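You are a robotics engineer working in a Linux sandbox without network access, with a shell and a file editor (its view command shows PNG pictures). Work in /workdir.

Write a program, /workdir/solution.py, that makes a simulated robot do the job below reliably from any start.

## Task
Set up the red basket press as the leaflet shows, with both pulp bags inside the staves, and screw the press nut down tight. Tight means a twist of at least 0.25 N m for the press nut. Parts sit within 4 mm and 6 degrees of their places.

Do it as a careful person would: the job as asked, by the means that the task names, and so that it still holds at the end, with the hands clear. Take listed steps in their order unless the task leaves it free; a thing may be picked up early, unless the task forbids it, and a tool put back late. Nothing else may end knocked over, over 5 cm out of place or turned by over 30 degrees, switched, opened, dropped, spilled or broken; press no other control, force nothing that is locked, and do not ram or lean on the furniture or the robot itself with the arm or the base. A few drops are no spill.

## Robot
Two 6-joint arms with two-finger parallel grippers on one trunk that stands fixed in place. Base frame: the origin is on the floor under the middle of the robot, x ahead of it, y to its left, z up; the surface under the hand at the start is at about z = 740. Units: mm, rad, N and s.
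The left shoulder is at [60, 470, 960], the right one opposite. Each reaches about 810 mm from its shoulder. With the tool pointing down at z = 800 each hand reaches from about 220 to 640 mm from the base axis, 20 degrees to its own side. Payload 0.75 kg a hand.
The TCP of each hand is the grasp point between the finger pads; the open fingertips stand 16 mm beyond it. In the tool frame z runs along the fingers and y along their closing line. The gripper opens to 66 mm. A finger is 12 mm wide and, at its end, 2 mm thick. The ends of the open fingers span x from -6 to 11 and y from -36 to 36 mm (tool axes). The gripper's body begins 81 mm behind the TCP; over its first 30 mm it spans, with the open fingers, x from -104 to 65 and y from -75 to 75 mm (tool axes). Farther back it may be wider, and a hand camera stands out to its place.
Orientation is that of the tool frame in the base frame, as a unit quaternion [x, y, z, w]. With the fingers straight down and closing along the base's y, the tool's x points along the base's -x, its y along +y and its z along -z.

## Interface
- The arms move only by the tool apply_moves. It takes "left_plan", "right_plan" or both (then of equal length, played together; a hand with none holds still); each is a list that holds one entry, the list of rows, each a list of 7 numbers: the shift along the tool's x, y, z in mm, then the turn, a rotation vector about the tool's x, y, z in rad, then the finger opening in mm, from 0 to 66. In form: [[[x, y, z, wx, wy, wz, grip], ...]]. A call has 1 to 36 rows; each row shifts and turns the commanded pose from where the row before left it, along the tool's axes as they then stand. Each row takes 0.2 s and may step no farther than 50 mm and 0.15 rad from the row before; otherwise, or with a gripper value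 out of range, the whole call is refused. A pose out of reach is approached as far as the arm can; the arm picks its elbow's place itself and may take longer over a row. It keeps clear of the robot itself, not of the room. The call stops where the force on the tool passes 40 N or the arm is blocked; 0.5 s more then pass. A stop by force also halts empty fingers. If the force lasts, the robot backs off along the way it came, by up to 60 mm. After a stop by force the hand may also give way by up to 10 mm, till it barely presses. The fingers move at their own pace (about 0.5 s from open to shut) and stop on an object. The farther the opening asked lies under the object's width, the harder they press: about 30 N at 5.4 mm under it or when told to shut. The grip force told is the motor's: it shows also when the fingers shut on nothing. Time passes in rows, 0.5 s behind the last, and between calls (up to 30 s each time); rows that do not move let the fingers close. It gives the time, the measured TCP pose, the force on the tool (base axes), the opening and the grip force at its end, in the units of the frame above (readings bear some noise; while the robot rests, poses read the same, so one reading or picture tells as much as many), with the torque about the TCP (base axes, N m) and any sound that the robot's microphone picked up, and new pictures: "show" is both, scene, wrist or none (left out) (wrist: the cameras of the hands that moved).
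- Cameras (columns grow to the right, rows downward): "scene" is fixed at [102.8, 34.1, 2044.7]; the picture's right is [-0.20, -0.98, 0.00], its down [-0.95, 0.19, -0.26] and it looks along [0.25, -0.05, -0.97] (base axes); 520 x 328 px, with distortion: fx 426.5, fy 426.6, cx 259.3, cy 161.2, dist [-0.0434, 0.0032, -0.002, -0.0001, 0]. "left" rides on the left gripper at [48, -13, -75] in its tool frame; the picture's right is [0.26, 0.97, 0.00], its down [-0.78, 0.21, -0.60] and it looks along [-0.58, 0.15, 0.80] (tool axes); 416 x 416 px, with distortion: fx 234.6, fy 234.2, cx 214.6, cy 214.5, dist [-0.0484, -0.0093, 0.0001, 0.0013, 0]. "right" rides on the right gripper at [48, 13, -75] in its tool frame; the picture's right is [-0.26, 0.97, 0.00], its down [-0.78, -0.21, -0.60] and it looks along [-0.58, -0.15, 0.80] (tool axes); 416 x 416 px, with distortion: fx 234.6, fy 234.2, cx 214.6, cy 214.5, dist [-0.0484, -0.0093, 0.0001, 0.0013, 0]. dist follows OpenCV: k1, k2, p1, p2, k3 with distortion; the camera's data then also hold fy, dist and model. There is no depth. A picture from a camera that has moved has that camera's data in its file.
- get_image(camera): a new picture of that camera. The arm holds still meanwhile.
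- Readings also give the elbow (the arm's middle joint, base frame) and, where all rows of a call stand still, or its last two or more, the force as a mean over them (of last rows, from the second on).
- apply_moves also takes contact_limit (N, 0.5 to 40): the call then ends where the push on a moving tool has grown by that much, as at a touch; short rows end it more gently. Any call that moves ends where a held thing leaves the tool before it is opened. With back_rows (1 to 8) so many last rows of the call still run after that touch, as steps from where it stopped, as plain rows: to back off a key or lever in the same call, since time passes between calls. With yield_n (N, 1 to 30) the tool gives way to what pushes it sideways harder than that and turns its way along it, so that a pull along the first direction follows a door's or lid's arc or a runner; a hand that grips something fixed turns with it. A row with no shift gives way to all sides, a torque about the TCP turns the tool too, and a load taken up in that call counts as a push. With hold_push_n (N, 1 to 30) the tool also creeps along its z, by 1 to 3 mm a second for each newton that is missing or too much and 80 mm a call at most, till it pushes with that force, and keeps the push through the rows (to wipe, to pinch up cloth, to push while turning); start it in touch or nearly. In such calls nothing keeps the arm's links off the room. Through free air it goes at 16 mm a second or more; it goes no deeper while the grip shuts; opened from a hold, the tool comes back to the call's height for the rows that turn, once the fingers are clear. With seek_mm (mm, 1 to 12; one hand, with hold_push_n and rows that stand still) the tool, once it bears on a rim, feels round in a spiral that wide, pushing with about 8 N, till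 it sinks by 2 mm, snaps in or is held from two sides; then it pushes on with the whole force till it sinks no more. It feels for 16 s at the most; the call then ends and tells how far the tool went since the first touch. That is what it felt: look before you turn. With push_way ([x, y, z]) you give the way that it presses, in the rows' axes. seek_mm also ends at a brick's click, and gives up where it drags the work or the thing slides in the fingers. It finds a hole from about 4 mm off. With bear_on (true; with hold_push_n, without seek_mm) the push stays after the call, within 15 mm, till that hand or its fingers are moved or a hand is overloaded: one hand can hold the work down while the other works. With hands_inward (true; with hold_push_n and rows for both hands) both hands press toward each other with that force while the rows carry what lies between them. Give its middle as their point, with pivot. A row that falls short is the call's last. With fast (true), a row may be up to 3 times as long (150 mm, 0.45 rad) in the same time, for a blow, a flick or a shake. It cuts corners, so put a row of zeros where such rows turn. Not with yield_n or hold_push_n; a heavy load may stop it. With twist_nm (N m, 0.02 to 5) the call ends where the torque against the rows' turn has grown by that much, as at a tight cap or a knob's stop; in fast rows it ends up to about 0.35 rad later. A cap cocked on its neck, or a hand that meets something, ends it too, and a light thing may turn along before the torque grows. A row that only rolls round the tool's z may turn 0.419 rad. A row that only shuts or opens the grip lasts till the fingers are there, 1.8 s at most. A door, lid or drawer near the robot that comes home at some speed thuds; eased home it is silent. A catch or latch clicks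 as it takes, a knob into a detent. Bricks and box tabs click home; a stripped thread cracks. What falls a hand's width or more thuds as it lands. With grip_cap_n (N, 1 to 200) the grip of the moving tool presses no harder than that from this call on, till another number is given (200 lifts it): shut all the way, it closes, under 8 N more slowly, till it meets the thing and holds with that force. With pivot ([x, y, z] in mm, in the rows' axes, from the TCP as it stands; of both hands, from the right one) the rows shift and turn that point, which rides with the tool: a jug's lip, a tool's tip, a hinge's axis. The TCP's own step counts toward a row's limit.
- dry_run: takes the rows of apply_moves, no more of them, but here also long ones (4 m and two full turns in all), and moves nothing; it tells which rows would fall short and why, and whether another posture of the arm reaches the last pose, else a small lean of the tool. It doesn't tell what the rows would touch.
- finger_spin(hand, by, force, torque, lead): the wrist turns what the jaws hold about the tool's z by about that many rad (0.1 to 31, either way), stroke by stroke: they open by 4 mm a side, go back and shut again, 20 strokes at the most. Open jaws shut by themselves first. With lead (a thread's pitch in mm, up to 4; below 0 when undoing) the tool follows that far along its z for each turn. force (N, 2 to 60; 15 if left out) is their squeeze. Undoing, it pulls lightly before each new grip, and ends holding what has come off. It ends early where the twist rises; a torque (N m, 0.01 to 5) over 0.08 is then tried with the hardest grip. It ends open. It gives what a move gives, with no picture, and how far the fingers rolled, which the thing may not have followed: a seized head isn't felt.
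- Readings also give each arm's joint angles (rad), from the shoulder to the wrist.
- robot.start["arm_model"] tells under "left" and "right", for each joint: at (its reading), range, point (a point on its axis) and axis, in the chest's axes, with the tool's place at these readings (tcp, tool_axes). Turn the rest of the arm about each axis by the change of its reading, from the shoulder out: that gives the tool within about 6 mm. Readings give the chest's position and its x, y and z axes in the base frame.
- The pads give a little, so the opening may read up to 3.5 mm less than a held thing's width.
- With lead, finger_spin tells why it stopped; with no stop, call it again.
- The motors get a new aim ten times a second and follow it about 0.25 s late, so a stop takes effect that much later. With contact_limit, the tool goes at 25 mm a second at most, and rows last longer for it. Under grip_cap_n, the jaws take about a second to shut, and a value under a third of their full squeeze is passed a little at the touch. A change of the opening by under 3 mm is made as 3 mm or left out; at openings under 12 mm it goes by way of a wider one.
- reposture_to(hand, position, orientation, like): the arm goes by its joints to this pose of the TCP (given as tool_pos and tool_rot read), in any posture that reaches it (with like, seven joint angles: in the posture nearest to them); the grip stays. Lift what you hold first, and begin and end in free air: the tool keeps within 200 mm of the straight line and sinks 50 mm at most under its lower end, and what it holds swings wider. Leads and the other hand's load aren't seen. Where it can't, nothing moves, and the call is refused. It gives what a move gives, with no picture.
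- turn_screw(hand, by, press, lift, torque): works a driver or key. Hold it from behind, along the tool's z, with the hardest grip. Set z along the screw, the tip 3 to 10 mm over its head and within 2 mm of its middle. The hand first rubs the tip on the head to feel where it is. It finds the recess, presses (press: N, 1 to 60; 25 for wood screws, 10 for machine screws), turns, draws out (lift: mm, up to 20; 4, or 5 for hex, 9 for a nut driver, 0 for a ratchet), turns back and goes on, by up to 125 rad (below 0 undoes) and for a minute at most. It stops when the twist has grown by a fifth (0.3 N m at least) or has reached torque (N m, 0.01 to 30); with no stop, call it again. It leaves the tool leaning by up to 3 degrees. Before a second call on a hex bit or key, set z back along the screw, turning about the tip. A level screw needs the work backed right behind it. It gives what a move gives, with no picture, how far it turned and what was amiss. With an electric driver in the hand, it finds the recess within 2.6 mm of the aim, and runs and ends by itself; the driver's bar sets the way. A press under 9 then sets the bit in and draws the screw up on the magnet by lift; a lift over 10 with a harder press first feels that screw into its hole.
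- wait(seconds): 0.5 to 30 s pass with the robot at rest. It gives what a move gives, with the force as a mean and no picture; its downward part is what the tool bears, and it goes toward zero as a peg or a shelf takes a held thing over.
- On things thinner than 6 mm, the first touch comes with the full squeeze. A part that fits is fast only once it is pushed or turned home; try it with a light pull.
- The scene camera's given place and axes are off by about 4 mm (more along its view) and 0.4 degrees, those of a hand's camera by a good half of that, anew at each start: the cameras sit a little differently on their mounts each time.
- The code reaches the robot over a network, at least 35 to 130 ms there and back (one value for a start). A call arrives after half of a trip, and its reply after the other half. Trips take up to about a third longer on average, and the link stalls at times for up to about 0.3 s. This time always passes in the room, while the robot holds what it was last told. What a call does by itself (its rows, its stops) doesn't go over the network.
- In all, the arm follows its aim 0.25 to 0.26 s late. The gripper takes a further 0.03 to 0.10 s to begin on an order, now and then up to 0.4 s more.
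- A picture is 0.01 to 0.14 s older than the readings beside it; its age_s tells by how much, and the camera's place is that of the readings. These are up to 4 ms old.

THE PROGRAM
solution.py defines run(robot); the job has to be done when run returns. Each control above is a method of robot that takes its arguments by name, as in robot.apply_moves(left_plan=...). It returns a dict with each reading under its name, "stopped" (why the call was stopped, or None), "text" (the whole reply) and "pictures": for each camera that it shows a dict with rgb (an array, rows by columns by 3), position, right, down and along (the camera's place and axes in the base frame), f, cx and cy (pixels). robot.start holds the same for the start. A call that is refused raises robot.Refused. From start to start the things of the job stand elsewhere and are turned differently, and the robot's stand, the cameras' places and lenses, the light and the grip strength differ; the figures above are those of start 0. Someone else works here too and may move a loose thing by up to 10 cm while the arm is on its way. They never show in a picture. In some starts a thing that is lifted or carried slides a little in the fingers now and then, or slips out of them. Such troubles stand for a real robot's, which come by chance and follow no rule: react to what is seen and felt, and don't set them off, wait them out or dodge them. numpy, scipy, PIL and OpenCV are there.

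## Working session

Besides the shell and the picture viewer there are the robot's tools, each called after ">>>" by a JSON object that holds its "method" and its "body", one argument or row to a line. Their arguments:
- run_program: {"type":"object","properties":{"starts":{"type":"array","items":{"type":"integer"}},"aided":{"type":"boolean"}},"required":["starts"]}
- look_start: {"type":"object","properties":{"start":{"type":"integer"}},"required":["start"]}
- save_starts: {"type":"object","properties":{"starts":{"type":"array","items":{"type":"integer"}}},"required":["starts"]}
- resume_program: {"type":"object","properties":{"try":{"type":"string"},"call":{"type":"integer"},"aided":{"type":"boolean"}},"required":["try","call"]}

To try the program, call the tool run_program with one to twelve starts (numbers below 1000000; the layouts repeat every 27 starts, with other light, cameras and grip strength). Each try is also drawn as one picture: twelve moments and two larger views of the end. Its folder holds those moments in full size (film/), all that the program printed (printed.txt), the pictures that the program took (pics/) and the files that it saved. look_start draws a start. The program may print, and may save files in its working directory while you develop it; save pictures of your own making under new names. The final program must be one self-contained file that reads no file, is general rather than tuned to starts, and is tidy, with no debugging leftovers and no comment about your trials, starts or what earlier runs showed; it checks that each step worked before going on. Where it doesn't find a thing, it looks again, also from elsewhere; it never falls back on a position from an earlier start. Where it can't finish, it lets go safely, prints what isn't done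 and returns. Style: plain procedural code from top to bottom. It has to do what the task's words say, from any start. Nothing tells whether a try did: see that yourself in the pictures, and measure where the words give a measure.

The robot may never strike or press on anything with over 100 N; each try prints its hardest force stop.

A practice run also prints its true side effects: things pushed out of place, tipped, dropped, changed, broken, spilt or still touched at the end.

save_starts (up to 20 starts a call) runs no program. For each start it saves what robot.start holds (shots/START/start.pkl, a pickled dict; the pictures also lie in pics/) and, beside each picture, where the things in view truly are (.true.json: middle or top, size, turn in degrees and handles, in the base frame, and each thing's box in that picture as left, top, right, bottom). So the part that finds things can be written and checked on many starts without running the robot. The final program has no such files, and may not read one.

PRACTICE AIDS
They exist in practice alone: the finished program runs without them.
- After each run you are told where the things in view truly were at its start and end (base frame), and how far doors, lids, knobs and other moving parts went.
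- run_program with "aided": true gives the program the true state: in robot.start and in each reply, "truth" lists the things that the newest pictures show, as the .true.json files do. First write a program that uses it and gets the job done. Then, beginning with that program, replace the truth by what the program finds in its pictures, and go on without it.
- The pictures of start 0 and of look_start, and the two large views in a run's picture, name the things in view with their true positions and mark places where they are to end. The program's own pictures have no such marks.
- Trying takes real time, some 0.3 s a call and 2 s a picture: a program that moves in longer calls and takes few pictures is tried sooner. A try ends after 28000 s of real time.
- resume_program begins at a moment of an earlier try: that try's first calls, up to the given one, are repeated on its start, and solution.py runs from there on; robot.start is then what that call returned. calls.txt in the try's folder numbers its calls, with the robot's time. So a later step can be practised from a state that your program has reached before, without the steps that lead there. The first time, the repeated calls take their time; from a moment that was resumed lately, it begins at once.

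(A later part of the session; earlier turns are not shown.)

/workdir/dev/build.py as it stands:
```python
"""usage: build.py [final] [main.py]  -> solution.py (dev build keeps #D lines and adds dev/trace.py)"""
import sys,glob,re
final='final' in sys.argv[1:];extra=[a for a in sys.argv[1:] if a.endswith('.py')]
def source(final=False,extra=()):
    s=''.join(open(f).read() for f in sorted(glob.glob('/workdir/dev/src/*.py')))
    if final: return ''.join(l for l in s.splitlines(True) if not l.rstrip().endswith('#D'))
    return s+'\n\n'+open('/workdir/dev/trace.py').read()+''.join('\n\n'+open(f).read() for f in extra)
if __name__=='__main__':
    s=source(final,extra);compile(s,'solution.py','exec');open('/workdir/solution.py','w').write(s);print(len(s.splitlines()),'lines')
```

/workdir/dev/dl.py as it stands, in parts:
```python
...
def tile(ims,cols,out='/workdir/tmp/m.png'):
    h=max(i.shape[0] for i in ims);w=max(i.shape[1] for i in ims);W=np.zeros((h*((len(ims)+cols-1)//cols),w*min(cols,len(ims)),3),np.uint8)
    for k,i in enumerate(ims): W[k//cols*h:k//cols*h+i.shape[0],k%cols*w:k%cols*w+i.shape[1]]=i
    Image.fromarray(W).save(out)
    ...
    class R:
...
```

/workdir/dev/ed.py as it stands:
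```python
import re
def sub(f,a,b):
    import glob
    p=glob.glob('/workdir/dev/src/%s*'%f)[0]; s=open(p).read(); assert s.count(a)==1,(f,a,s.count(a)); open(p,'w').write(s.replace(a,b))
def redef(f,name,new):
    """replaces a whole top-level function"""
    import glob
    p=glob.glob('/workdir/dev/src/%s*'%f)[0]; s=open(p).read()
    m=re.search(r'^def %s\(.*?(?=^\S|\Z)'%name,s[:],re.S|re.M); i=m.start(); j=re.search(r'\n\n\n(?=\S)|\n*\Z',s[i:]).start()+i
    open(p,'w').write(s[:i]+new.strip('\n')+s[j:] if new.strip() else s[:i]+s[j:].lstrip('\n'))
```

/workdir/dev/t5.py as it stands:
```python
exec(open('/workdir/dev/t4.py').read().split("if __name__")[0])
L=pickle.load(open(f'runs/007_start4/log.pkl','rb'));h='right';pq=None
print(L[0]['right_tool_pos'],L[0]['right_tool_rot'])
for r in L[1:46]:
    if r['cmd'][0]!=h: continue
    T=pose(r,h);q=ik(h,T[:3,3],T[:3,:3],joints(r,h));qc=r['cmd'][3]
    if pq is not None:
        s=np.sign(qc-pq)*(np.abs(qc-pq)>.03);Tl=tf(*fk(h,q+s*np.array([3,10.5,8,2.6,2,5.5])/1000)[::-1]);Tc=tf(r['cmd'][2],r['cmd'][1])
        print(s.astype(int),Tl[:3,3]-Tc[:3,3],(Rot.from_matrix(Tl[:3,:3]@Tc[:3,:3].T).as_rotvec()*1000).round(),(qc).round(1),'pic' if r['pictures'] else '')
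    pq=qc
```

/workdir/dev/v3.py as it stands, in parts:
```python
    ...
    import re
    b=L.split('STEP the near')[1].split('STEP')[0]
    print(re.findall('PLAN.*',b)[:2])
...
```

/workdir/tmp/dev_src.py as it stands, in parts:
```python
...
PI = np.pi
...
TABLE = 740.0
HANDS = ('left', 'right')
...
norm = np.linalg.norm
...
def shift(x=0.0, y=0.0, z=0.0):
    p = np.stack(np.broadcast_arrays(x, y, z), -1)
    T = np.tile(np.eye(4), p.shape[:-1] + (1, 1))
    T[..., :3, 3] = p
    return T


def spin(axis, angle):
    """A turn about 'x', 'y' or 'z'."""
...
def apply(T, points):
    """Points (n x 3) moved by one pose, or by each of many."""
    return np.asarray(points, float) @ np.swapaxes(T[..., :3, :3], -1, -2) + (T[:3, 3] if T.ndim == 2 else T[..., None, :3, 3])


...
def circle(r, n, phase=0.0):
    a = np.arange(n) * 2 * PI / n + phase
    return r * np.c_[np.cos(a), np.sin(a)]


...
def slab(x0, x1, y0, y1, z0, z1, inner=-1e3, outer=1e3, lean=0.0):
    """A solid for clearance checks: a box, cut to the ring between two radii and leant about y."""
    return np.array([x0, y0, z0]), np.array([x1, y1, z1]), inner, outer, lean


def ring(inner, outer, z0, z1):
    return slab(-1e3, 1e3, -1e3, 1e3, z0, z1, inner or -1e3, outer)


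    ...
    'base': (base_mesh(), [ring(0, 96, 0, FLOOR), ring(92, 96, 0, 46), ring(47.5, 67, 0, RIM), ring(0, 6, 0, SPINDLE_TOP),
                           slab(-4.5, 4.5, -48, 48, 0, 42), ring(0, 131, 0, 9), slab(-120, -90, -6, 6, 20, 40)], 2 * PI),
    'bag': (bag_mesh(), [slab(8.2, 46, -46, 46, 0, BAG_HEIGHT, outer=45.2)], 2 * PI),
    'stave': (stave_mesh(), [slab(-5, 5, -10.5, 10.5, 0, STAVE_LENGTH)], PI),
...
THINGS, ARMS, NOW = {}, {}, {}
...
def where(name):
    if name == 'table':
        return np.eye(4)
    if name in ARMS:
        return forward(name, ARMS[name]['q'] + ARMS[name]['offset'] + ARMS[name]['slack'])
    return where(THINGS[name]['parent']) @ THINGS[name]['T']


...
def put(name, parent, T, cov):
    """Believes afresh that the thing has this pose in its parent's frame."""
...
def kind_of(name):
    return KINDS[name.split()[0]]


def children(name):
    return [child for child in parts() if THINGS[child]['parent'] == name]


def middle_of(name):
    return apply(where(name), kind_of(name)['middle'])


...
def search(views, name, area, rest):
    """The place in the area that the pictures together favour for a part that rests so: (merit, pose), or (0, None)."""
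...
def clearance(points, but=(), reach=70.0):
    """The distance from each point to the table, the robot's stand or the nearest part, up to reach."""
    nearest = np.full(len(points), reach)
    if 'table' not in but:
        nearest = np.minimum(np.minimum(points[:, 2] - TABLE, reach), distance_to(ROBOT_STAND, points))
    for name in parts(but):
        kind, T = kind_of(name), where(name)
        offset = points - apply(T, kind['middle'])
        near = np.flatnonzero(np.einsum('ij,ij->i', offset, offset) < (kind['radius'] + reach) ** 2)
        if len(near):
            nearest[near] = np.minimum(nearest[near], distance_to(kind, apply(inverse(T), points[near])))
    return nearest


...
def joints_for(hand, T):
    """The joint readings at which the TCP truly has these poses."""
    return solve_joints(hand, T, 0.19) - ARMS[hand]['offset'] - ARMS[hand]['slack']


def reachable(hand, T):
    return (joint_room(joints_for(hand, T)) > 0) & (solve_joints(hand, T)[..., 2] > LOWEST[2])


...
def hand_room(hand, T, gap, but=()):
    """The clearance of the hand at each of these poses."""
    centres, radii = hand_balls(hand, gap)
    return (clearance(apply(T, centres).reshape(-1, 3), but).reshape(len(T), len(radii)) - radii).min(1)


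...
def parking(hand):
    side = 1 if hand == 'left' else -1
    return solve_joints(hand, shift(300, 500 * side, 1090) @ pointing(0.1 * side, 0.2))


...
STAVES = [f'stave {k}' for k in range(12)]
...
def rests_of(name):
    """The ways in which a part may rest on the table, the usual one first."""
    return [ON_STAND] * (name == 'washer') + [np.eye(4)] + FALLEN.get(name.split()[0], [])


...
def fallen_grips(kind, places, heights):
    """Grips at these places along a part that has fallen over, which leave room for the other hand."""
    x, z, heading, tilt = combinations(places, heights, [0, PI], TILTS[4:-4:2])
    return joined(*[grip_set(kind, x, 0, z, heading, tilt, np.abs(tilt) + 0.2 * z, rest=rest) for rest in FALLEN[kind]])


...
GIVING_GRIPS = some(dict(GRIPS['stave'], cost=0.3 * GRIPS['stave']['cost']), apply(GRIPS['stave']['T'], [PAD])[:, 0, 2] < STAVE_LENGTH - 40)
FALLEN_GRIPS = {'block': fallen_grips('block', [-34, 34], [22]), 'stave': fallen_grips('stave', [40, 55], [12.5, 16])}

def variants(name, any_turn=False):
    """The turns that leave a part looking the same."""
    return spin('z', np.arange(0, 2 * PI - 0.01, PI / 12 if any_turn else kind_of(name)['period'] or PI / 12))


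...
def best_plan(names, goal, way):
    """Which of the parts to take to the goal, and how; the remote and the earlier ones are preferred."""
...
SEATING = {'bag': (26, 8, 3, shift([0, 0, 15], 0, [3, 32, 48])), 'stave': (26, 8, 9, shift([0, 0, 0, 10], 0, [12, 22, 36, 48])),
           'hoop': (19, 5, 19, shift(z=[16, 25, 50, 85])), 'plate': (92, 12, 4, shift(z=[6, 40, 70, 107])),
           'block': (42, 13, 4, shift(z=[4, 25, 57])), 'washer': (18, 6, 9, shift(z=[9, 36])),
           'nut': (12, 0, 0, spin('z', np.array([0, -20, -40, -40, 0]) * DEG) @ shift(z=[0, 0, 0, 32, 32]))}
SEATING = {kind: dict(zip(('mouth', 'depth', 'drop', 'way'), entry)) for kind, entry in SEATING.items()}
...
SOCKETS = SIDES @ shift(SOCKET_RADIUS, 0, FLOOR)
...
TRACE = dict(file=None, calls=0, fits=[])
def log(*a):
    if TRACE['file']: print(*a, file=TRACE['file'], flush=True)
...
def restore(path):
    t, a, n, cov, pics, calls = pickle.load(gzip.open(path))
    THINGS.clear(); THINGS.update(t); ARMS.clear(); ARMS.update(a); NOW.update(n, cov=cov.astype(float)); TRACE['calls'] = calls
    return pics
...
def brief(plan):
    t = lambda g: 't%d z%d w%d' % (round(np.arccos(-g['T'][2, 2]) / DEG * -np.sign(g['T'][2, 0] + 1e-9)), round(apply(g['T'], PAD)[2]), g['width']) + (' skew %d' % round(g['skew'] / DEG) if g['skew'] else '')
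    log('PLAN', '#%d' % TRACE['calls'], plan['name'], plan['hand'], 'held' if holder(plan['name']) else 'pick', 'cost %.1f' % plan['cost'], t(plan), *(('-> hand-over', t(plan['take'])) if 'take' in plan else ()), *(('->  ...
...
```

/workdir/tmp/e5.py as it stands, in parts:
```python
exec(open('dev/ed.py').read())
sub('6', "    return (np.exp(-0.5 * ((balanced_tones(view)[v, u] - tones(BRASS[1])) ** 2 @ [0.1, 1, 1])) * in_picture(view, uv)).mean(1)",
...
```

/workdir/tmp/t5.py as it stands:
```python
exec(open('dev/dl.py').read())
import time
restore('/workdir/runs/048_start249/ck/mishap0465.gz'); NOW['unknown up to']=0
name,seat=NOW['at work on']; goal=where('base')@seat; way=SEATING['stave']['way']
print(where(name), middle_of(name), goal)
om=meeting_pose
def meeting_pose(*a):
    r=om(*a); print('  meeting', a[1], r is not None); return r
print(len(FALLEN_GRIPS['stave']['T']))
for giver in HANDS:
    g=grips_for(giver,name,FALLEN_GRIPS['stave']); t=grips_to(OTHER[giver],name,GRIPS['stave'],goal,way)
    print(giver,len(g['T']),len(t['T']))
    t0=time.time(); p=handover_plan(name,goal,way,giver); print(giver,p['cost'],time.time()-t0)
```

View /workdir/tmp/m.png

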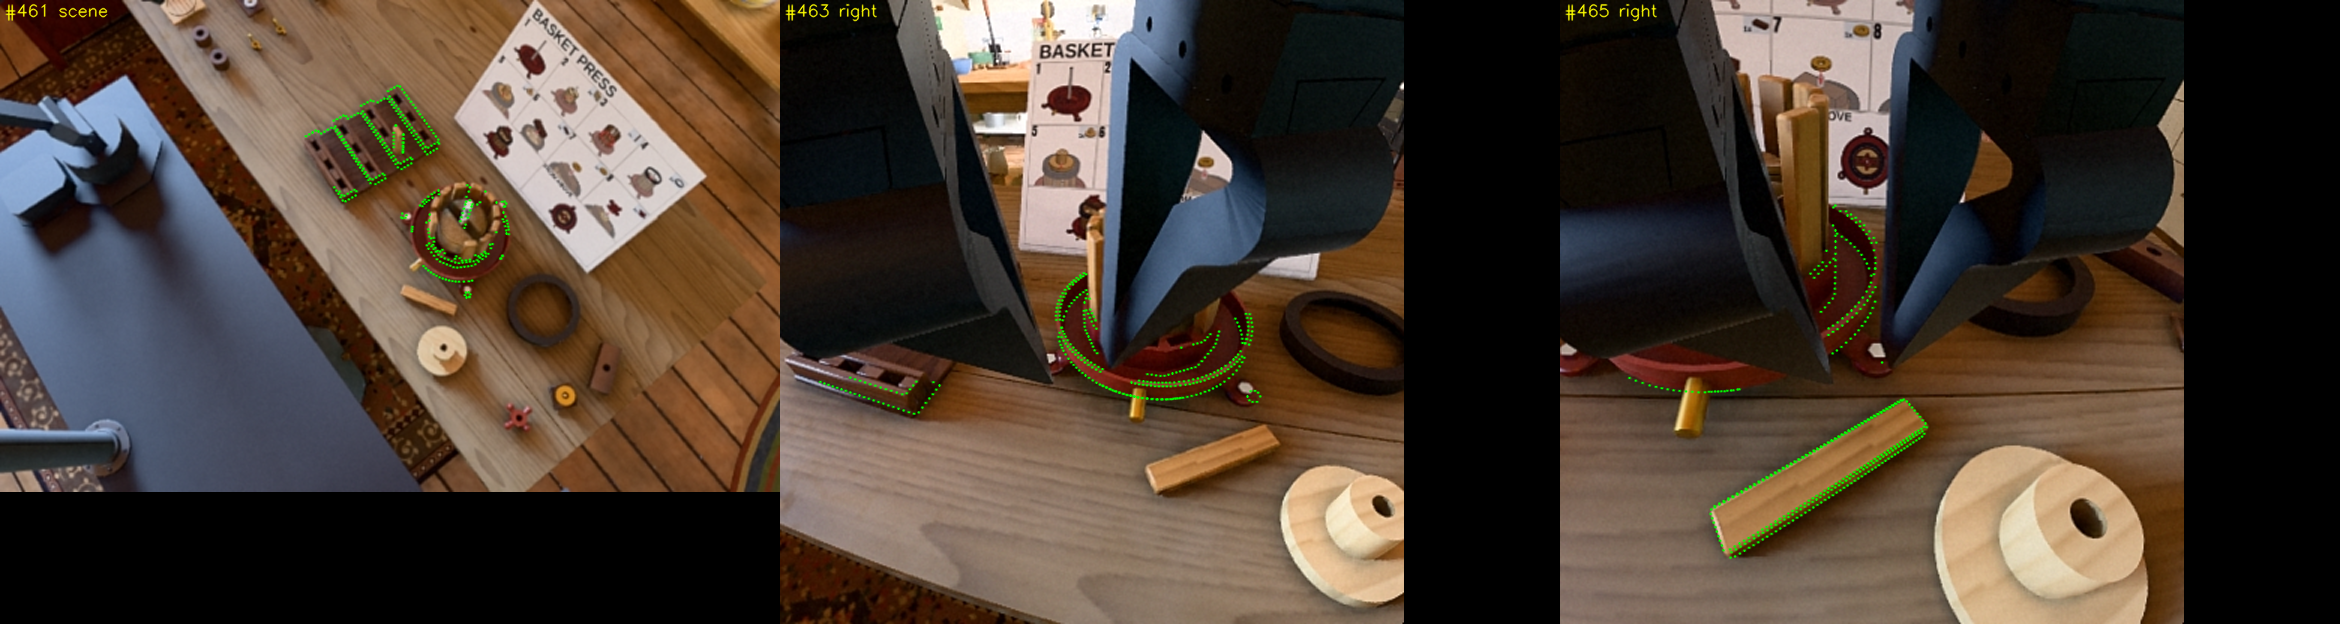

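```bash
cd /workdir && for p in "232 580" "244 481" "245 493" "246 438" "249 457"; do set -- $p; echo "=== $1"; n=$(grep -n "MISHAP #$2" runs/048_start$1/log.txt | cut -d: -f1); sed -n "$((n-14)),$((n+22))p" runs/048_start$1/log.txt | grep -v "^   fit .* \(base\|rack\) \|settle\|CHECKP" | cut -c1-190; done
```

```text
=== 232
   move#575 right 7 lag [ 1.9 12.3  0.6  5.   3.  -4.3] at [ 458.1 -481.5  789.5] F [ 0.5 -0.3  1.8] gap 47.4  
  picture #576 ['right']
   fit right hoop None
   fit right plate None
   fit right washer n=176 sh=0.91 m=0.78 s=0.6 [ 0.02  0.27 -0.16  0.03  0.01 -0.01] sw -0.07 
   move#577 right 4 lag [-1.6  7.5  3.5  1.5  0.9 -6.4] at [ 458.6 -479.8  770.4] F [0.2 0.3 0.6] gap 47.4  
   move#578 right 7 lag [ 0.7  8.3  3.9 -2.2  0.5 -4.2] at [ 458.8 -482.3  772.1] F [-0.4  0.4  0.7] gap 47.4  
   move#579 right 2 lag [-0.6  7.7  4.4  0.3 -1.3  1.3] at [ 458.5 -481.9  771.9] F [0.2 0.1 4.1] gap 32.3 {'grip_cap_n': 200} 
  shut right washer 32.3 33.64894237851424 [-0.2   0.54  0.48 -0.    0.   -0.  ] 26.9
   move#580 right 6 lag [0. 0. 0. 0. 0. 0.] at [ 457.8 -481.7  795.8] F [ 1.4 -0.4 -1.7] gap 0.0  STOP stopped in row 6 (right hand): the held thing left the tool; the commanded pose is now 
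MISHAP #580 the right arm was stopped (stopped in row 6 (right hand): the held thing left the tool; the commanded pose is now the measured one)
   move#581 right 2 lag [-0.4  0.8 -0.7  6.4  1.7 -5.1] at [ 457.7 -482.4  795.8] F [ 0.3  0.8 -0.2] gap 0.0  
   move#582 right 2 lag [-0.3  1.4 -1.7 -2.1 -1.1  1.2] at [ 457.1 -481.2  795.9] F [-0.6  1.   0.9] gap 14.1  
   move#583 right 12 lag [ 8.3  7.  -5.6 -4.1 10.2 11.2] at [ 295.  -506.9 1088.3] F [ 2.  -1.1  1.4] gap 14.1  
  picture #584 ['scene']
   fit scene hoop n=79 sh=0.46 m=0.80 s=0.1 [ 0.06  0.08  0.14 -0.01  0.01 -0.01] sw -0.04 
   fit scene plate n=21 sh=0.17 m=0.64 s=0.0 [ 0.   -0.01  0.01  0.    0.    0.  ] sw -0.02 
   move#585 right 5 lag [ -2.4  14.3 -23.9   5.8   5.2  -6.4] at [ 363.9 -487.6 1089.6] F [-1.3  0.1 -2.6] gap 14.1  
  picture #586 ['right']
   fit right hoop None
   fit right plate None
  find washer 0.26 (array([ 452., -484.,  757.]), 0)
   move#587 right 9 lag [-8.5 10.9  8.8 -6.9 -5.8  1.5] at [ 461.2 -494.6  862.6] F [ 0.5 -0.4  0.4] gap 14.1  
  picture #588 ['right']
   fit right hoop None
   fit right plate None
=== 244
   fit right plate n=291 sh=0.57 m=0.83 s=0.6 [ 1.99  0.76  0.04  0.05 -0.13 -0.03] sw -0.01 
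   move#476 right 7 lag [ 9.4 11.9  9.3  5.8 -7.  -5.2] at [ 352.4 -299.4  817.2] F [ 1.  -0.1  2.3] gap 53.8  
   move#477 right 7 lag [ 7.  16.7  3.7  4.3  1.9 -4.4] at [ 351.7 -297.2  816.7] F [0.3 0.  0.5] gap 53.8  
  picture #478 ['right']
   fit right hoop None
   fit right plate n=327 sh=0.61 m=0.83 s=0.5 [ 0.08  0.01 -0.08 -0.01 -0.07 -0.01] sw -0.05 
   move#479 right 6 lag [ 3.2 16.5  3.7  0.8  0.2 -2.7] at [ 350.8 -295.8  786.4] F [-0.1 -0.5  1.4] gap 53.8  
   move#480 right 2 lag [ 3.  15.5  3.2 -0.1  1.   1.1] at [ 350.6 -295.8  786. ] F [ 0.1 -0.3  3. ] gap 36.3 {'grip_cap_n': 200} 
  shut right plate 36.3 39.952252232123676 [ 1.7  -0.59 -0.53  0.    0.    0.  ] 32.8
   move#481 right 8 lag [0. 0. 0. 0. 0. 0.] at [ 352.5 -295.9  824.6] F [ 1.   0.  -2.1] gap 0.0  STOP stopped in row 8 (right hand): the held thing left the tool; the commanded pose is now 
MISHAP #481 the right arm was stopped (stopped in row 8 (right hand): the held thing left the tool; the commanded pose is now the measured one)
   move#482 right 2 lag [-0.5  0.5 -0.9  1.9  2.3 -3. ] at [ 352.6 -296.1  824.4] F [-0.8  0.3  0.8] gap 0.0  
   move#483 right 2 lag [-0.4  0.3 -0.5  1.9  2.1 -3.1] at [ 352.7 -296.1  824.4] F [1.3 0.9 0. ] gap 14.0  
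   move#484 right 18 lag [  4.    1.  -20.4 -11.7   6.1   9.9] at [ 288.8 -498.7 1086.1] F [-0.5  0.6 -2. ] gap 14.0  
  picture #485 ['scene']
   fit scene hoop n=61 sh=0.42 m=0.79 s=0.1 [-0.07  0.06  0.31  0.01 -0.    0.02] sw -0.02 
   move#486 right 9 lag [ 7.6  5.4 -3.   9.4 -5.2 -6.5] at [ 368.1 -348.9 1079.5] F [-2.5 -2.  -2.1] gap 14.0  
  picture #487 ['right']
   fit right hoop None
  find plate 0.29 (array([ 353., -302.,  740.]), 0)
   move#488 right 9 lag [ 6.1  6.9 10.6  5.3 -7.8  2.7] at [ 407.1 -278.6  865.6] F [-0.5 -0.9  0.6] gap 14.0  
  picture #489 ['right']
   fit right hoop None
   fit right plate n=190 sh=0.61 m=0.81 s=0.4 [ 0.1   1.25  0.33  0.04  0.11 -0.01] sw -0.03 
PLAN #489 plate right pick cost 0.4 t20 z38 w39
   move#490 right 2 lag [ 1.9  5.6  7.8  4.2 -0.4  2.7] at [ 407.  -278.5  864.5] F [-1.4 -0.9  0.5] gap 54.0  
=== 245
   move#489 right 6 lag [ 2.4 21.9 -8.1  6.5  1.9 -2.7] at [ 399.9 -181.7  787.5] F [-0.8 -1.5  0.5] gap 53.4  
   move#490 right 2 lag [ 2.1 21.1 -6.   4.9  2.  -0.9] at [ 400.1 -181.2  787.5] F [-1.2 -1.5  1.1] gap 38.6 {'grip_cap_n': 200} 
  shut right plate 38.6 39.493399033151924 [ 1.22  0.23  0.5   0.01  0.01 -0.  ] 33.1
   move#491 right 8 lag [ 1.4 -0.3  0.2 13.4  6.9 -9.2] at [ 398.5 -180.4  827.2] F [ 1.1  1.  -3. ] gap 38.6  
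  picture #492 ['right']
   fit right hoop None
   fit right plate n=437 sh=0.58 m=0.79 s=0.1 [ 0.22 -0.18  0.25 -0.26  0.08 -0.  ] sw -0.06 
   fit right plate n=439 sh=0.59 m=0.79 s=0.1 [ 0.22 -0.18  0.24 -0.26  0.08 -0.01] sw -0.06 
PLAN #492 plate right held cost 1.8 t50 z39 w38
  travel right 2 [ 0.79  0.78  0.82  0.27  0.77 -0.46]
   text: right joints allow a turn about the tool's z of: [2.618, -3.491] | heard: thud | stopped in row 9 (right hand): the held thing left the tool; the commanded pose is now the measured 
   move#493 right 21 lag [0. 0. 0. 0. 0. 0.] at [479.3 -54.  951.4] F [-0.5 -0.7 -0.3] gap 0.0  STOP stopped in row 9 (right hand): the held thing left the tool; the commanded pose is now th
MISHAP #493 the right arm was stopped (stopped in row 9 (right hand): the held thing left the tool; the commanded pose is now the measured one)
   move#494 right 2 lag [ 0.4  0.1  0.4 -1.4 -2.  -0.4] at [479.2 -54.3 951.3] F [-1.3 -0.9 -0.2] gap 0.0  
   move#495 right 2 lag [ 0.3  0.9 -1.8  0.2  4.1 -0. ] at [479.5 -53.8 951.6] F [0.1 0.6 0. ] gap 14.0  
   move#496 right 18 lag [ 20.8   2.9 -13.3 -27.2  17.1  24.8] at [ 312.7 -494.  1091.3] F [0.9 0.4 0.9] gap 14.0  
  picture #497 ['scene']
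   fit scene hoop n=79 sh=0.45 m=0.82 s=0.3 [ 0.05 -0.38 -0.04 -0.01 -0.06  0.03] sw -0.01 
   move#498 right 16 lag [ -1.5   7.8 -27.    3.1   4.1  -8.5] at [339.6 -67.7 971.3] F [-1.4 -1.9 -1.1] gap 14.0  
  picture #499 ['right']
   fit right hoop n=72 sh=0.27 m=0.74 s=0.4 [ 0.28 -0.01 -0.07 -0.04  0.   -0.07] sw 0.02 
  find plate 0.34 (array([ 451., -109.,  740.]), 0)
   move#500 right 6 lag [-4.1  7.3 -6.9 -1.8  1.  -7.5] at [ 426.2 -100.2  871.9] F [-1.6 -3.   0.2] gap 14.0  
  picture #501 ['right']
   fit right hoop None
   fit right plate n=276 sh=0.70 m=0.79 s=1.0 [-0.18 -1.09  0.44 -0.14 -0.08  0.06] sw 0.04 
PLAN #501 plate left pick cost 2.5 t50 z38 w39
   move#502 right 17 lag [  8.1   0.2 -13.  -18.3  14.5  14.1] at [ 312.7 -492.5 1090.4] F [1.8 0.2 0.9] gap 14.0  
=== 246
   move#433 right 4 lag [ 1.4  7.5  6.7 -1.6 -4.6  6.7] at [ 562.1 -186.4  766. ] F [1.  0.2 1.4] gap 28.1  
   move#434 right 7 lag [ 0.5  5.5  6.9  3.6 -2.9  1.1] at [ 564.3 -187.7  765.4] F [ 0.  -0.1  1. ] gap 28.1  
   move#435 right 2 lag [ 0.5  5.   6.1 -0.3 -1.9  4.1] at [ 564.2 -187.3  765.2] F [-0.8 -0.6  1.3] gap 13.1 {'grip_cap_n': 200} 
  shut right hoop 13.1 14.064677897401392 [-1.13 -0.23 -1.09  0.   -0.   -0.  ] 22.0
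   move#436 right 6 lag [  1.  -31.7   5.1  -1.9  -0.   13. ] at [ 559.6 -189.2  782.7] F [ 2.8  0.8 -4.5] gap 13.1  
  picture #437 ['right']
   fit right hoop n=186 sh=0.22 m=0.82 s=0.9 [-0.37 -0.93  0.18  0.2   0.09  0.41] sw 0.03 
   fit right hoop n=192 sh=0.22 m=0.82 s=0.3 [-0.46 -1.3   0.55  0.09  0.2   0.04] sw -0.02 
PLAN #437 hoop right held cost 1.8 t30 z17 w13
  travel right 3 [ 0.85  0.56  1.14 -0.29  1.02  0.75]
   move#438 right 21 lag [0. 0. 0. 0. 0. 0.] at [ 565.5 -187.6  886.5] F [-0.2 -0.6 -1.5] gap 0.0  STOP stopped in row 3 (right hand): the held thing left the tool; the commanded pose is now
MISHAP #438 the right arm was stopped (stopped in row 3 (right hand): the held thing left the tool; the commanded pose is now the measured one)
   move#439 right 2 lag [-0.9 -0.   3.8  3.9 -3.2 -4.2] at [ 565.7 -187.5  887.3] F [-1.2 -0.9 -0.3] gap 0.0  
   move#440 right 2 lag [-0.4  0.1  3.3  2.3 -4.6 -1.9] at [ 565.4 -187.6  887.3] F [-2.2 -0.9 -0.3] gap 13.9  
   move#441 right 17 lag [ 13.4  16.9  -8.5 -21.1   7.8  23. ] at [ 293.4 -506.9 1090.6] F [ 1.1 -0.4  1.2] gap 13.9  
  picture #442 ['scene']
   move#443 right 14 lag [  8.9   6.2  -9.4  13.6   6.1 -14. ] at [ 428.2 -307.1  944.2] F [-0.1 -0.1  1.8] gap 13.9  
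  picture #444 ['right']
  find hoop 0.28 (array([ 504., -188.,  740.]), 0)
   move#445 right 6 lag [ 3.3 -2.7  5.  -2.8 -7.6  1.5] at [ 439.9 -262.1  856.7] F [ 0.5 -0.9  0.9] gap 13.9  
  picture #446 ['right']
   fit right hoop n=272 sh=0.67 m=0.85 s=1.3 [-0.23 -0.43 -0.59  0.04  0.07 -0.07] sw -0.08 
PLAN #446 hoop right pick cost 1.8 t30 z19 w14
   move#447 right 2 lag [  2.5  -3.3   0.8 -14.3   3.8   9.1] at [ 439.8 -263.3  855.3] F [1.6 0.  0.9] gap 28.1  
  travel right 1 [ 0.34  0.88  1.16  0.64  0.98 -1.49]
   move#448 right 9 lag [  8.4  -6.  -15.5  -2.2   1.3   4.7] at [ 561.1 -189.8  783.8] F [-3.3 -1.3  0.2] gap 28.1  
  picture #449 ['right']
=== 249
   fit left stave 3 n=92 sh=0.34 m=0.77 s=25.7 [ 3.1   1.31 -0.18  0.01 -0.2   0.34] sw -0.26 
   move#452 left 7 lag [ 6.9  9.6  4.2  2.3  3.9 -8.3] at [458.7 171.4 882.3] F [ 0.  -0.3  1.6] gap 23.9  
   move#453 left 7 lag [  7.   11.1   0.2   8.3   7.8 -12.7] at [459.8 172.4 884.6] F [0.6 0.2 1.7] gap 23.9  
   move#454 left 6 lag [ 6.7  9.7  4.1  5.9  3.7 -8.7] at [460.2 172.5 851.8] F [ 0.4 -0.4  0.9] gap 23.9  
   move#455 left 2 lag [ 6.5  9.   4.9  5.8  3.5 -8.7] at [460.4 172.5 851.7] F [ 0.7 -0.1  2.8] gap 9.1 {'grip_cap_n': 200} 
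  shut left stave 3 9.1 9.936405388543585 [ 0.34 -0.17  0.13 -0.    0.    0.  ] 22.9
   move#456 left 8 lag [  2.6 -13.8 -11.3   0.3  12.5  -9.5] at [461.8 173.5 890.8] F [ 0.1 -0.1 -2.9] gap 9.1  
PLAN #456 stave 3 left held cost 0.4 t40 z95 w9
  travel left 2 [-0.91  0.78  0.97 -0.19  0.65  0.18]
   text: left joints allow a turn about the tool's z of: [2.793, -3.142] | heard: thud | stopped in row 12 (left hand): the held thing left the tool; the commanded pose is now the measured o
   move#457 left 18 lag [0. 0. 0. 0. 0. 0.] at [ 412.6  -28.5 1062.1] F [-1.   0.9  0.2] gap 0.0  STOP stopped in row 12 (left hand): the held thing left the tool; the commanded pose is now 
MISHAP #457 the left arm was stopped (stopped in row 12 (left hand): the held thing left the tool; the commanded pose is now the measured one)
   move#458 left 2 lag [0. 0. 0. 0. 0. 0.] at [ 412.6  -28.5 1062.1] F [-0.4  0.9  0.1] gap 0.0  
   move#459 left 2 lag [-0.1 -0.9  1.8  0.7  2.   1.4] at [ 413.   -29.  1062.6] F [ 1.2 -1.3  0.9] gap 14.0  
   move#460 left 19 lag [-26.4   2.2 -19.7  36.1  19.7 -32.5] at [ 289.1  507.7 1082.5] F [2.2 0.1 1.3] gap 14.0  
  picture #461 ['scene']
   move#462 right 18 lag [  3.9  -8.1 -16.5   1.6  -4.2   3.2] at [304.2 -30.4 953. ] F [-1.6 -3.1  0.4] gap 16.9  
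  picture #463 ['right']
  find stave 3 0.07 (array([420., -46., 740.]), 94)
  find stave 3 0.08 (array([420., -46., 740.]), 94)
  find stave 3 0.3 (array([362., -63., 745.]), -156)
   move#464 right 7 lag [-6.4 -1.8  3.7 -0.2  4.8 -2.3] at [ 384.  -116.6  854. ] F [0.3 0.7 1.6] gap 16.9  
  picture #465 ['right']
   fit right stave 3 n=283 sh=0.99 m=0.76 s=0.3 [ 0.04 -1.2  -0.31 -0.32  0.02 -0.05] sw -0.14 
MISHAP #465 no hand can bring the stave 3 to its place
   move#466 right 5 lag [ -4.3  -6.   -6.8   5.1  -7.1 -11.4] at [379.  -95.  822.7] F [-2.1 -3.  -0.3] gap 16.9  
```

```bash
cd /workdir && cat > tmp/slips.py <<'EOF'
import glob,re,sys
for d in sorted(glob.glob('runs/04[0-9]_*')+glob.glob('runs/03[0-9]_*')+glob.glob('runs/05[0-9]_*')):
    try: L=open(d+'/log.txt').read().splitlines()
    except: continue
    plan='';shut=0
    for i,l in enumerate(L):
        if l.startswith('PLAN'): plan=' '.join(l.split()[2:])[:48]
        if 'move#' in l and 'STOP' in l and 'left the tool' in l:
            at=re.search(r'at \[(.*?)\]',l).group(1); row=re.search(r'row (\d+)',l).group(1)
            nxt=[x.strip()[:60] for x in L[i:i+60] if x.startswith('  find')][:3]
            print(d[5:],l.split()[0],'row',row,'/',l.split()[2],'|',plan,'|',at,'|',nxt[-1:] )
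EOF
python tmp/slips.py | cut -c1-220
```

```text
032_start12 move#586 row 7 / 17 | block right held cost 0.0 t15 z18 w35 |  552.3 -273.7  894.4 | ['find block 0.26 (array([ 562., -338.,  740.]), 54)']
032_start15 move#682 row 2 / 2 | nut left held cost 0.2 t40 z25 w27 | 523.9  49.2 968.4 | []
032_start18 move#471 row 8 / 8 | plate right pick cost 0.9 t30 z38 w40 |  313.8 -201.5  826.4 | ['find plate 0.36 (array([ 311., -204.,  740.]), 0)']
032_start21 move#1021 row 1 / 2 | nut left held cost 0.3 t35 z23 w27 | 523.7  64.9 968.4 | []
035_start6 move#85 row 4 / 5 |  | 326.  -97.5 796.8 | []
035_start6 move#96 row 4 / 5 |  | 325.1 -97.6 798.5 | []
036_start10 move#754 row 10 / 10 | nut right held cost 0.0 t20 z23 w27 | 468.  -48.5 940.1 | []
036_start10 move#792 row 7 / 10 | nut right held cost 0.0 t20 z23 w27 | 477.6 -56.9 948.6 | []
036_start10 move#860 row 2 / 2 | nut right held cost 0.0 t20 z23 w27 | 469.1 -49.9 935.4 | []
036_start10 move#915 row 2 / 2 | nut right held cost 0.0 t20 z23 w27 | 471.5 -48.9 935.  | []
036_start10 move#930 row 4 / 10 | nut right held cost 0.0 t20 z23 w27 | 470.9 -50.6 940.  | []
036_start10 move#993 row 4 / 10 | nut right held cost 0.0 t20 z23 w27 | 471.1 -49.1 937.2 | []
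037_start21 move#970 row 13 / 22 | nut right held cost 0.8 t50 z25 w26 | 518.5  60.5 944.8 | []
041_start1 move#824 row 16 / 22 | nut right held cost 0.0 t21 z23 w27 |  521.  -105.   960.9 | []
041_start1 move#1047 row 10 / 22 | nut right held cost 0.0 t21 z23 w27 | 513.4 -99.3 933.3 | []
044_start13 move#948 row 3 / 12 | nut right held cost 1.8 t50 z25 w27 | 569.4  -1.5 964.9 | []
044_start13 move#984 row 12 / 12 | nut right held cost 1.8 t50 z25 w27 | 568.2  -0.4 964.  | []
044_start13 move#1004 row 4 / 12 | nut right held cost 1.8 t50 z25 w27 | 569.5  -0.6 964.2 | []
044_start13 move#1101 row 5 / 12 | nut right held cost 1.8 t50 z25 w27 | 569.1   1.9 961.6 | []
045_start108 move#852 row 21 / 22 | nut right held cost 0.0 t22 z20 w27 | 479.  -57.2 960.6 | []
045_start108 move#895 row 9 / 22 | nut right held cost 0.0 t22 z20 w27 | 471.4 -51.  933.4 | []
045_start108 move#908 row 10 / 22 | nut right held cost 0.0 t22 z20 w27 | 473.5 -50.4 933.3 | []
045_start112 move#913 row 9 / 22 | nut right held cost 0.0 t26 z21 w27 | 465.3 -47.2 934.7 | []
045_start112 move#934 row 11 / 12 | nut right held cost 0.0 t26 z21 w27 | 467.  -33.8 949.8 | []
045_start112 move#953 row 9 / 22 | nut right held cost 0.0 t26 z21 w27 | 465.6 -46.6 934.2 | []
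045_start112 move#1033 row 9 / 22 | nut right held cost 0.0 t26 z21 w27 | 465.1 -46.8 934.6 | []
045_start114 move#664 row 3 / 7 | nut right held cost 0.0 t30 z23 w27 | 515.2 -47.6 993.5 | ['find nut 0.06 (array([ 250., -323.,  740.]), 52)']
045_start115 move#1124 row 9 / 12 | nut right held cost 0.0 t22 z19 w27 | 470.5 -34.3 949.6 | []
045_start122 move#803 row 11 / 12 | nut right held cost 0.0 t14 z18 w27 |  467.9 -128.6  940.4 | []
045_start124 move#909 row 3 / 12 | nut right held cost 0.0 t14 z17 w27 |  514.1 -136.2  937.6 | []
045_start124 move#953 row 7 / 12 | nut right held cost 0.0 t14 z17 w27 |  516.8 -134.8  938.7 | []
045_start124 move#997 row 3 / 12 | nut right held cost 0.0 t14 z17 w27 |  514.6 -136.6  937.  | []
045_start124 move#1016 row 11 / 12 | nut right held cost 0.0 t14 z17 w27 |  527.2 -138.9  942.7 | []
045_start124 move#1093 row 11 / 12 | nut right held cost 0.0 t14 z17 w27 |  523.  -133.5  939.5 | []
045_start124 move#1113 row 12 / 12 | nut right held cost 0.0 t14 z17 w27 |  526.8 -140.9  945.2 | []
045_start124 move#1146 row 12 / 12 | nut right held cost 0.0 t14 z17 w27 |  527.5 -140.9  944.  | []
045_start124 move#1157 row 12 / 12 | nut right held cost 0.0 t14 z17 w27 |  528.  -139.9  941.5 | []
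045_start134 move#579 row 8 / 20 | washer right held cost 1.2 t11 z10 w32 |  550.3 -342.3  920.7 | ['find washer 0.17 (array([ 546., -397.,  757.]), 0)']
045_start134 move#888 row 6 / 12 | nut right held cost 0.0 t14 z18 w27 |  504.  -139.7  937.5 | []
045_start134 move#908 row 8 / 12 | nut right held cost 0.0 t14 z18 w27 |  512.  -135.1  942.4 | []
045_start134 move#939 row 12 / 12 | nut right held cost 0.0 t14 z18 w27 |  517.6 -137.3  944.  | []
045_start134 move#949 row 5 / 12 | nut right held cost 0.0 t14 z18 w27 |  506.3 -140.   938.  | []
045_start134 move#967 row 12 / 12 | nut right held cost 0.0 t14 z18 w27 |  510.5 -136.2  941.1 | []
046_start231 move#551 row 3 / 7 | nut right held cost 1.3 t50 z26 w27 | 518.4  44.4 979.9 | []
046_start231 move#803 row 9 / 22 | nut right held cost 1.3 t50 z26 w27 | 520.8  46.7 933.9 | []
046_start237 move#792 row 1 / 2 | nut right held cost 2.1 t55 z26 w27 | 528.8  67.  962.1 | []
046_start237 move#826 row 1 / 2 | nut right held cost 2.1 t55 z26 w27 | 527.3  70.1 960.5 | []
046_start241 move#59 row 8 / 8 | bag 0 left pick cost 25.4 t30 z55 w35 skew 20 -> | 589.2 139.4 842.6 | ['find bag 0 0.34 (array([564., 140., 740.]), -25)']
046_start241 move#549 row 14 / 31 | block right held cost 0.0 t50 z18 w35 |  487.3 -154.1  910.6 | ['find block 0.15 (array([ 338., -487.,  740.]), 0)']
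048_start232 move#580 row 6 / 6 | washer right pick cost 1.3 t10 z7 w33 |  457.8 -481.7  795.8 | ['find washer 0.26 (array([ 452., -484.,  757.]), 0)']
048_start244 move#481 row 8 / 8 | plate right pick cost 0.4 t20 z38 w39 |  352.5 -295.9  824.6 | ['find plate 0.34 (array([ 312., -270.,  740.]), 0)']
048_start245 move#493 row 9 / 21 | plate right held cost 1.8 t50 z39 w38 | 479.3 -54.  951.4 | ['find plate 0.34 (array([ 451., -109.,  740.]), 0)']
048_start246 move#438 row 3 / 21 | hoop right held cost 1.8 t30 z17 w13 |  565.5 -187.6  886.5 | ['find hoop 0.38 (array([ 581., -174.,  740.]), 0)']
048_start246 move#846 row 2 / 2 | nut right held cost 0.0 t30 z22 w27 | 465.9   2.6 961.4 | []
048_start249 move#457 row 12 / 18 | stave 3 left held cost 0.4 t40 z95 w9 |  412.6  -28.5 1062.1 | ['find stave 3 0.3 (array([362., -63., 745.]), -156)']
```

```bash
cd /workdir && export OMP_NUM_THREADS=1 OPENBLAS_NUM_THREADS=1 && cat > tmp/e.py <<'EOF'
exec(open('dev/ed.py').read())
sub('2', """                           slab(-4.5, 4.5, -48, 48, 0, 42), ring(0, 131, 0, 9), slab(-120, -90, -6, 6, 20, 40)], 2 * PI),
""", """                           slab(-4.5, 4.5, -48, 48, 0, 42), slab(-120, -90, -6, 6, 20, 40),
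                           *[slab(x - 18, x + 18, y - 18, y + 18, 0, 9, outer=131) for x, y in circle(113, 3)]], 2 * PI),
""")
EOF
python tmp/e.py; python tmp/t5.py 2>&1 | cut -c1-200 | head -60; cat > tmp/t6.py <<'EOF'
exec(open('dev/dl.py').read())
g=FALLEN_GRIPS['stave']
print(np.unique(g['width'].round(),return_counts=True))
restore('/workdir/runs/048_start249/ck/mishap0465.gz'); NOW['unknown up to']=0
name,seat=NOW['at work on']
at=where(name); turns=variants(name)
T=(at@turns[:,None]@g['T']).reshape(-1,4,4); w=np.tile(g['width'],2)
for hand in HANDS:
    r=reachable(hand,T); room=hand_room(hand,T,w+14,[name]); room2=hand_room(hand,T,w+14,[name,'table'])
    k=np.flatnonzero(r&(T[:,2,2]<0)&(w>15))
    print(hand,len(k))
    for j in k[np.argsort(-room[k])][:12]: print('  ',T[j,:3,3].round(),T[j,:3,2].round(2),w[j].round(),room[j].round(1),room2[j].round(1), joints_for(hand,T[j]).round(2))
EOF
python tmp/t6.py
```

```text
[[ -0.     0.86   0.51 361.3 ]
 [ -0.     0.51  -0.86 -63.37]
 [ -1.    -0.    -0.   744.99]
 [  0.     0.     0.     1.  ]] [ 389.21 -110.77  744.98] [[ -0.87   0.5   -0.   465.55]
 [ -0.5   -0.87   0.   -75.25]
 [  0.     0.     1.   769.97]
 [  0.     0.     0.     1.  ]]
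144
left 3 104
  meeting left True
left 9.808669360208121 3.26159930229187
right 47 19
  meeting right True
right 6.631392172379092 2.6047184467315674
(array([10., 21.]), array([72, 72]))
left 6
   [ 390. -111.  765.] [ 0.25 -0.43 -0.87] 21.0 4.7 6.5 [-1.04  1.06  0.9  -0.05  0.61 -0.03]
   [ 383. -100.  764.] [ 0.17 -0.29 -0.94] 21.0 4.3 4.3 [-1.04  1.13  0.71 -0.06  0.91 -0.02]
   [ 383. -100.  761.] [ 0.17 -0.29 -0.94] 21.0 1.6 1.8 [-1.04  1.14  0.71 -0.06  0.9  -0.02]
   [ 390. -111.  761.] [ 0.25 -0.43 -0.87] 21.0 1.2 3.8 [-1.04  1.07  0.9  -0.05  0.6  -0.03]
   [382. -99. 765.] [ 0.25 -0.43 -0.87] 21.0 -1.4 -1.4 [-1.04  1.    1.03 -0.05  0.54 -0.03]
   [382. -99. 761.] [ 0.25 -0.43 -0.87] 21.0 -2.0 -2.0 [-1.04  1.01  1.03 -0.05  0.54 -0.03]
right 68
   [ 384. -102.  763.] [-0. -0. -1.] 21.0 7.0 8.9 [ 0.88  0.75  1.45 -0.09  0.91  1.89]
   [379. -94. 763.] [-0. -0. -1.] 21.0 7.0 9.1 [ 0.9   0.76  1.43 -0.09  0.92 -1.24]
   [ 392. -115.  763.] [-0. -0. -1.] 21.0 7.0 7.9 [ 0.85  0.74  1.47 -0.09  0.9   1.86]
   [ 387. -106.  763.] [-0. -0. -1.] 21.0 7.0 8.9 [ 0.87  0.75  1.45 -0.09  0.91 -1.27]
   [ 385. -103.  762.] [-0.09  0.15 -0.98] 21.0 6.5 6.9 [0.81 0.74 1.5  0.13 0.85 1.67]
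   [ 386. -105.  762.] [ 0.09 -0.15 -0.98] 21.0 6.5 9.4 [ 0.94  0.79  1.39 -0.28  1.01 -1.1 ]
   [ 392. -116.  762.] [-0.09  0.15 -0.98] 21.0 6.5 6.5 [0.78 0.73 1.52 0.13 0.84 1.64]
   [ 386. -105.  761.] [ 0.17 -0.29 -0.94] 21.0 6.3 8.1 [ 1.    0.85  1.3  -0.44  1.13 -0.97]
   [378. -93. 762.] [ 0.09 -0.15 -0.98] 21.0 6.3 6.3 [ 0.96  0.81  1.35 -0.28  1.03 -1.07]
   [ 383. -101.  764.] [ 0.09 -0.15 -0.98] 21.0 5.9 10.3 [ 0.95  0.79  1.37 -0.28  1.02  2.05]
   [380. -95. 764.] [-0.09  0.15 -0.98] 21.0 5.9 7.3 [ 0.83  0.74  1.49  0.13  0.85 -1.44]
   [ 391. -114.  764.] [ 0.09 -0.15 -0.98] 21.0 5.9 9.5 [ 0.92  0.78  1.41 -0.28  1.    2.03]
```

```bash
cd /workdir && export OMP_NUM_THREADS=1 OPENBLAS_NUM_THREADS=1 && cat > tmp/t7.py <<'EOF'
exec(open('dev/dl.py').read())
import time
run,name,ri,n=sys.argv[1],sys.argv[2],int(sys.argv[3]),int(sys.argv[4])
L=open(f'runs/{run}/log.txt').read().splitlines()
label={'nut':'STEP screwing'}.get(name,'STEP stave 9' if name=='stave' else 'STEP the '+name)
i=[k for k,l in enumerate(L) if l.startswith(label)][0]
ck=[l for l in L[:i] if l.startswith('CHECKPOINT step')][-1].split()[-1]
restore(f'runs/{run}/ck/step{int(ck):04d}.gz')
if name=='stave':
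    name=children('rack')[0]; used=[THINGS[s]['T'][:3,3] for s in children('base')]
    seat=[S for S in SOCKETS if min(norm(u-S[:3,3]) for u in used)>5][0]
else: seat=shift(z={'hoop':121,'plate':100,'block':150,'washer':174,'nut':180}[name])
goal=where('base')@seat; way=SEATING[name.split()[0]]['way']; R=np.random.default_rng(1)
TRACE['file']=sys.stdout
for h in HANDS: ARMS[h]['q']=parking(h)
k=0
while k<n:
    T=shift(goal[0,3]+R.uniform(-220,100),goal[1,3]+R.uniform(-330,200 if name in STAVES else 100),TABLE)@spin('z',R.uniform(-PI,PI))@rests_of(name)[ri]
    put(name,'table',T,np.zeros((6,6)))
    room=clearance(apply(T,kind_of(name)['points']),[name,'table']).min()
    if room<0: continue
    k+=1; t0=time.time(); print(middle_of(name)[:2].round(),'room',room.round(),end=' ')
    try: brief(best_plan([name],goal,way))
    except Trouble as t: print(t,round(time.time()-t0))
EOF
python tmp/t7.py 048_start243 washer 1 6 > tmp/o1 2>&1 & python tmp/t7.py 048_start243 stave 1 12 > tmp/o2 2>&1; wait; cat tmp/o1 tmp/o2
```

```text
[ 555. -249.] room 70.0 no hand can bring the washer to its place 6
[ 516. -207.] room 48.0 no hand can bring the washer to its place 7
[260. -59.] room 70.0 no hand can bring the washer to its place 7
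[356. -44.] room 2.0 no hand can bring the washer to its place 10
[ 396. -326.] room 7.0 no hand can bring the washer to its place 5
[ 316. -271.] room 4.0 no hand can bring the washer to its place 5
[332. 106.] room 11.0 PLAN #355 stave 0 left pick cost 5.2 t90 z40 w20 -> hand-over t10 z88 w9
[265.  58.] room 70.0 PLAN #355 stave 0 left pick cost 5.2 t90 z55 w20 -> hand-over t10 z95 w9
[326.  11.] room 14.0 PLAN #355 stave 0 left pick cost 5.2 t90 z40 w20 -> hand-over t10 z88 w9
[ 267. -161.] room 70.0 no hand can bring the stave 0 to its place 44
[237. -91.] room 66.0 PLAN #355 stave 0 right pick cost 13.6 t-100 z40 w20 -> hand-over t35 z100 w9
[ 237. -259.] room 38.0 PLAN #355 stave 0 right pick cost 13.6 t-100 z40 w20 -> hand-over t35 z100 w9
[268. -89.] room 45.0 PLAN #355 stave 0 right pick cost 13.3 t90 z55 w20 -> hand-over t35 z100 w9
[189.  29.] room 70.0 no hand can bring the stave 0 to its place 41
[272. 130.] room 70.0 PLAN #355 stave 0 left pick cost 5.6 t80 z55 w20 -> hand-over t10 z95 w9
[ 230. -268.] room 50.0 PLAN #355 stave 0 right pick cost 15.5 t130 z40 w20 -> hand-over t35 z100 w9
[532. 100.] room 21.0 no hand can bring the stave 0 to its place 51
[252.  36.] room 70.0 PLAN #355 stave 0 right pick cost 15.4 t140 z40 w20 -> hand-over t35 z100 w9
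```

```bash
cd /workdir && export OMP_NUM_THREADS=1 OPENBLAS_NUM_THREADS=1 && cat > tmp/e.py <<'EOF'
exec(open('dev/ed.py').read())
sub('5', """    \"\"\"The distance from each point to the table, the robot's stand or the nearest part, up to reach.\"\"\"
""", """    \"\"\"The distance from each point to the table (which may be brushed), the robot's stand or the nearest part, up to reach.\"\"\"
""")
sub('5', "np.minimum(points[:, 2] - TABLE, reach)", "np.minimum(points[:, 2] - TABLE + 2, reach)")
sub('7', "fallen_grips('stave', [40, 55], [12.5, 16])", "fallen_grips('stave', [25, 40, 55], [13])")
EOF
python tmp/e.py; cat >> tmp/t7.py <<'EOF'
EOF
sed -e 's/except Trouble as t: print(t,round(time.time()-t0))/except Trouble as t:\n        print(t,round(time.time()-t0)); print(T[:3,2].round(2), [(h,len(grips_for(h,name,FALLEN_GRIPS[name.split()[0]])["T"])) for h in HANDS] if name in STAVES else "")/' -i tmp/t7.py; python tmp/t7.py 048_start243 washer 1 8 > tmp/o1 2>&1 & python tmp/t7.py 048_start243 stave 1 12 > tmp/o2 2>&1; wait; cat tmp/o1 tmp/o2
```

```text
[ 555. -249.] room 70.0 PLAN #578 washer right pick cost 9.2 t-20 z10 w33
[ 516. -207.] room 48.0 PLAN #578 washer right pick cost 9.2 t-20 z10 w33
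[260. -59.] room 70.0 PLAN #578 washer right pick cost 9.2 t-20 z10 w33
[356. -44.] room 2.0 PLAN #578 washer right pick cost 9.2 t-20 z10 w33
[ 396. -326.] room 7.0 PLAN #578 washer right pick cost 9.2 t-20 z10 w33
[ 316. -271.] room 4.0 PLAN #578 washer right pick cost 9.2 t-20 z10 w33
[ 341. -175.] room 50.0 PLAN #578 washer right pick cost 9.2 t-20 z10 w33
[ 416. -333.] room 28.0 PLAN #578 washer right pick cost 9.2 t-20 z10 w33
[332. 106.] room 11.0 PLAN #355 stave 0 left pick cost 4.8 t90 z25 w20 -> hand-over t10 z88 w9
[265.  58.] room 70.0 PLAN #355 stave 0 left pick cost 4.9 t90 z55 w20 -> hand-over t10 z95 w9
[326.  11.] room 14.0 PLAN #355 stave 0 left pick cost 4.8 t90 z25 w20 -> hand-over t10 z88 w9
[ 267. -161.] room 70.0 no hand can bring the stave 0 to its place 43
[-0.  1.  0.] [('left', 0), ('right', 0)]
[237. -91.] room 66.0 PLAN #355 stave 0 right pick cost 13.0 t-90 z25 w20 -> hand-over t35 z100 w9
[ 237. -259.] room 38.0 PLAN #355 stave 0 right pick cost 13.4 t-100 z25 w20 -> hand-over t35 z100 w9
[268. -89.] room 45.0 PLAN #355 stave 0 right pick cost 13.0 t90 z55 w20 -> hand-over t35 z100 w9
[189.  29.] room 70.0 no hand can bring the stave 0 to its place 47
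[-0.6  0.8  0. ] [('left', 0), ('right', 0)]
[272. 130.] room 70.0 PLAN #355 stave 0 left pick cost 5.5 t80 z55 w20 -> hand-over t10 z95 w9
[ 230. -268.] room 50.0 PLAN #355 stave 0 right pick cost 14.5 t-110 z25 w20 -> hand-over t35 z100 w9
[532. 100.] room 21.0 no hand can bring the stave 0 to its place 53
[ 0.98 -0.18  0.  ] [('left', 0), ('right', 0)]
[252.  36.] room 70.0 PLAN #355 stave 0 left pick cost 8.7 t-110 z25 w20 -> hand-over t10 z88 w9
```

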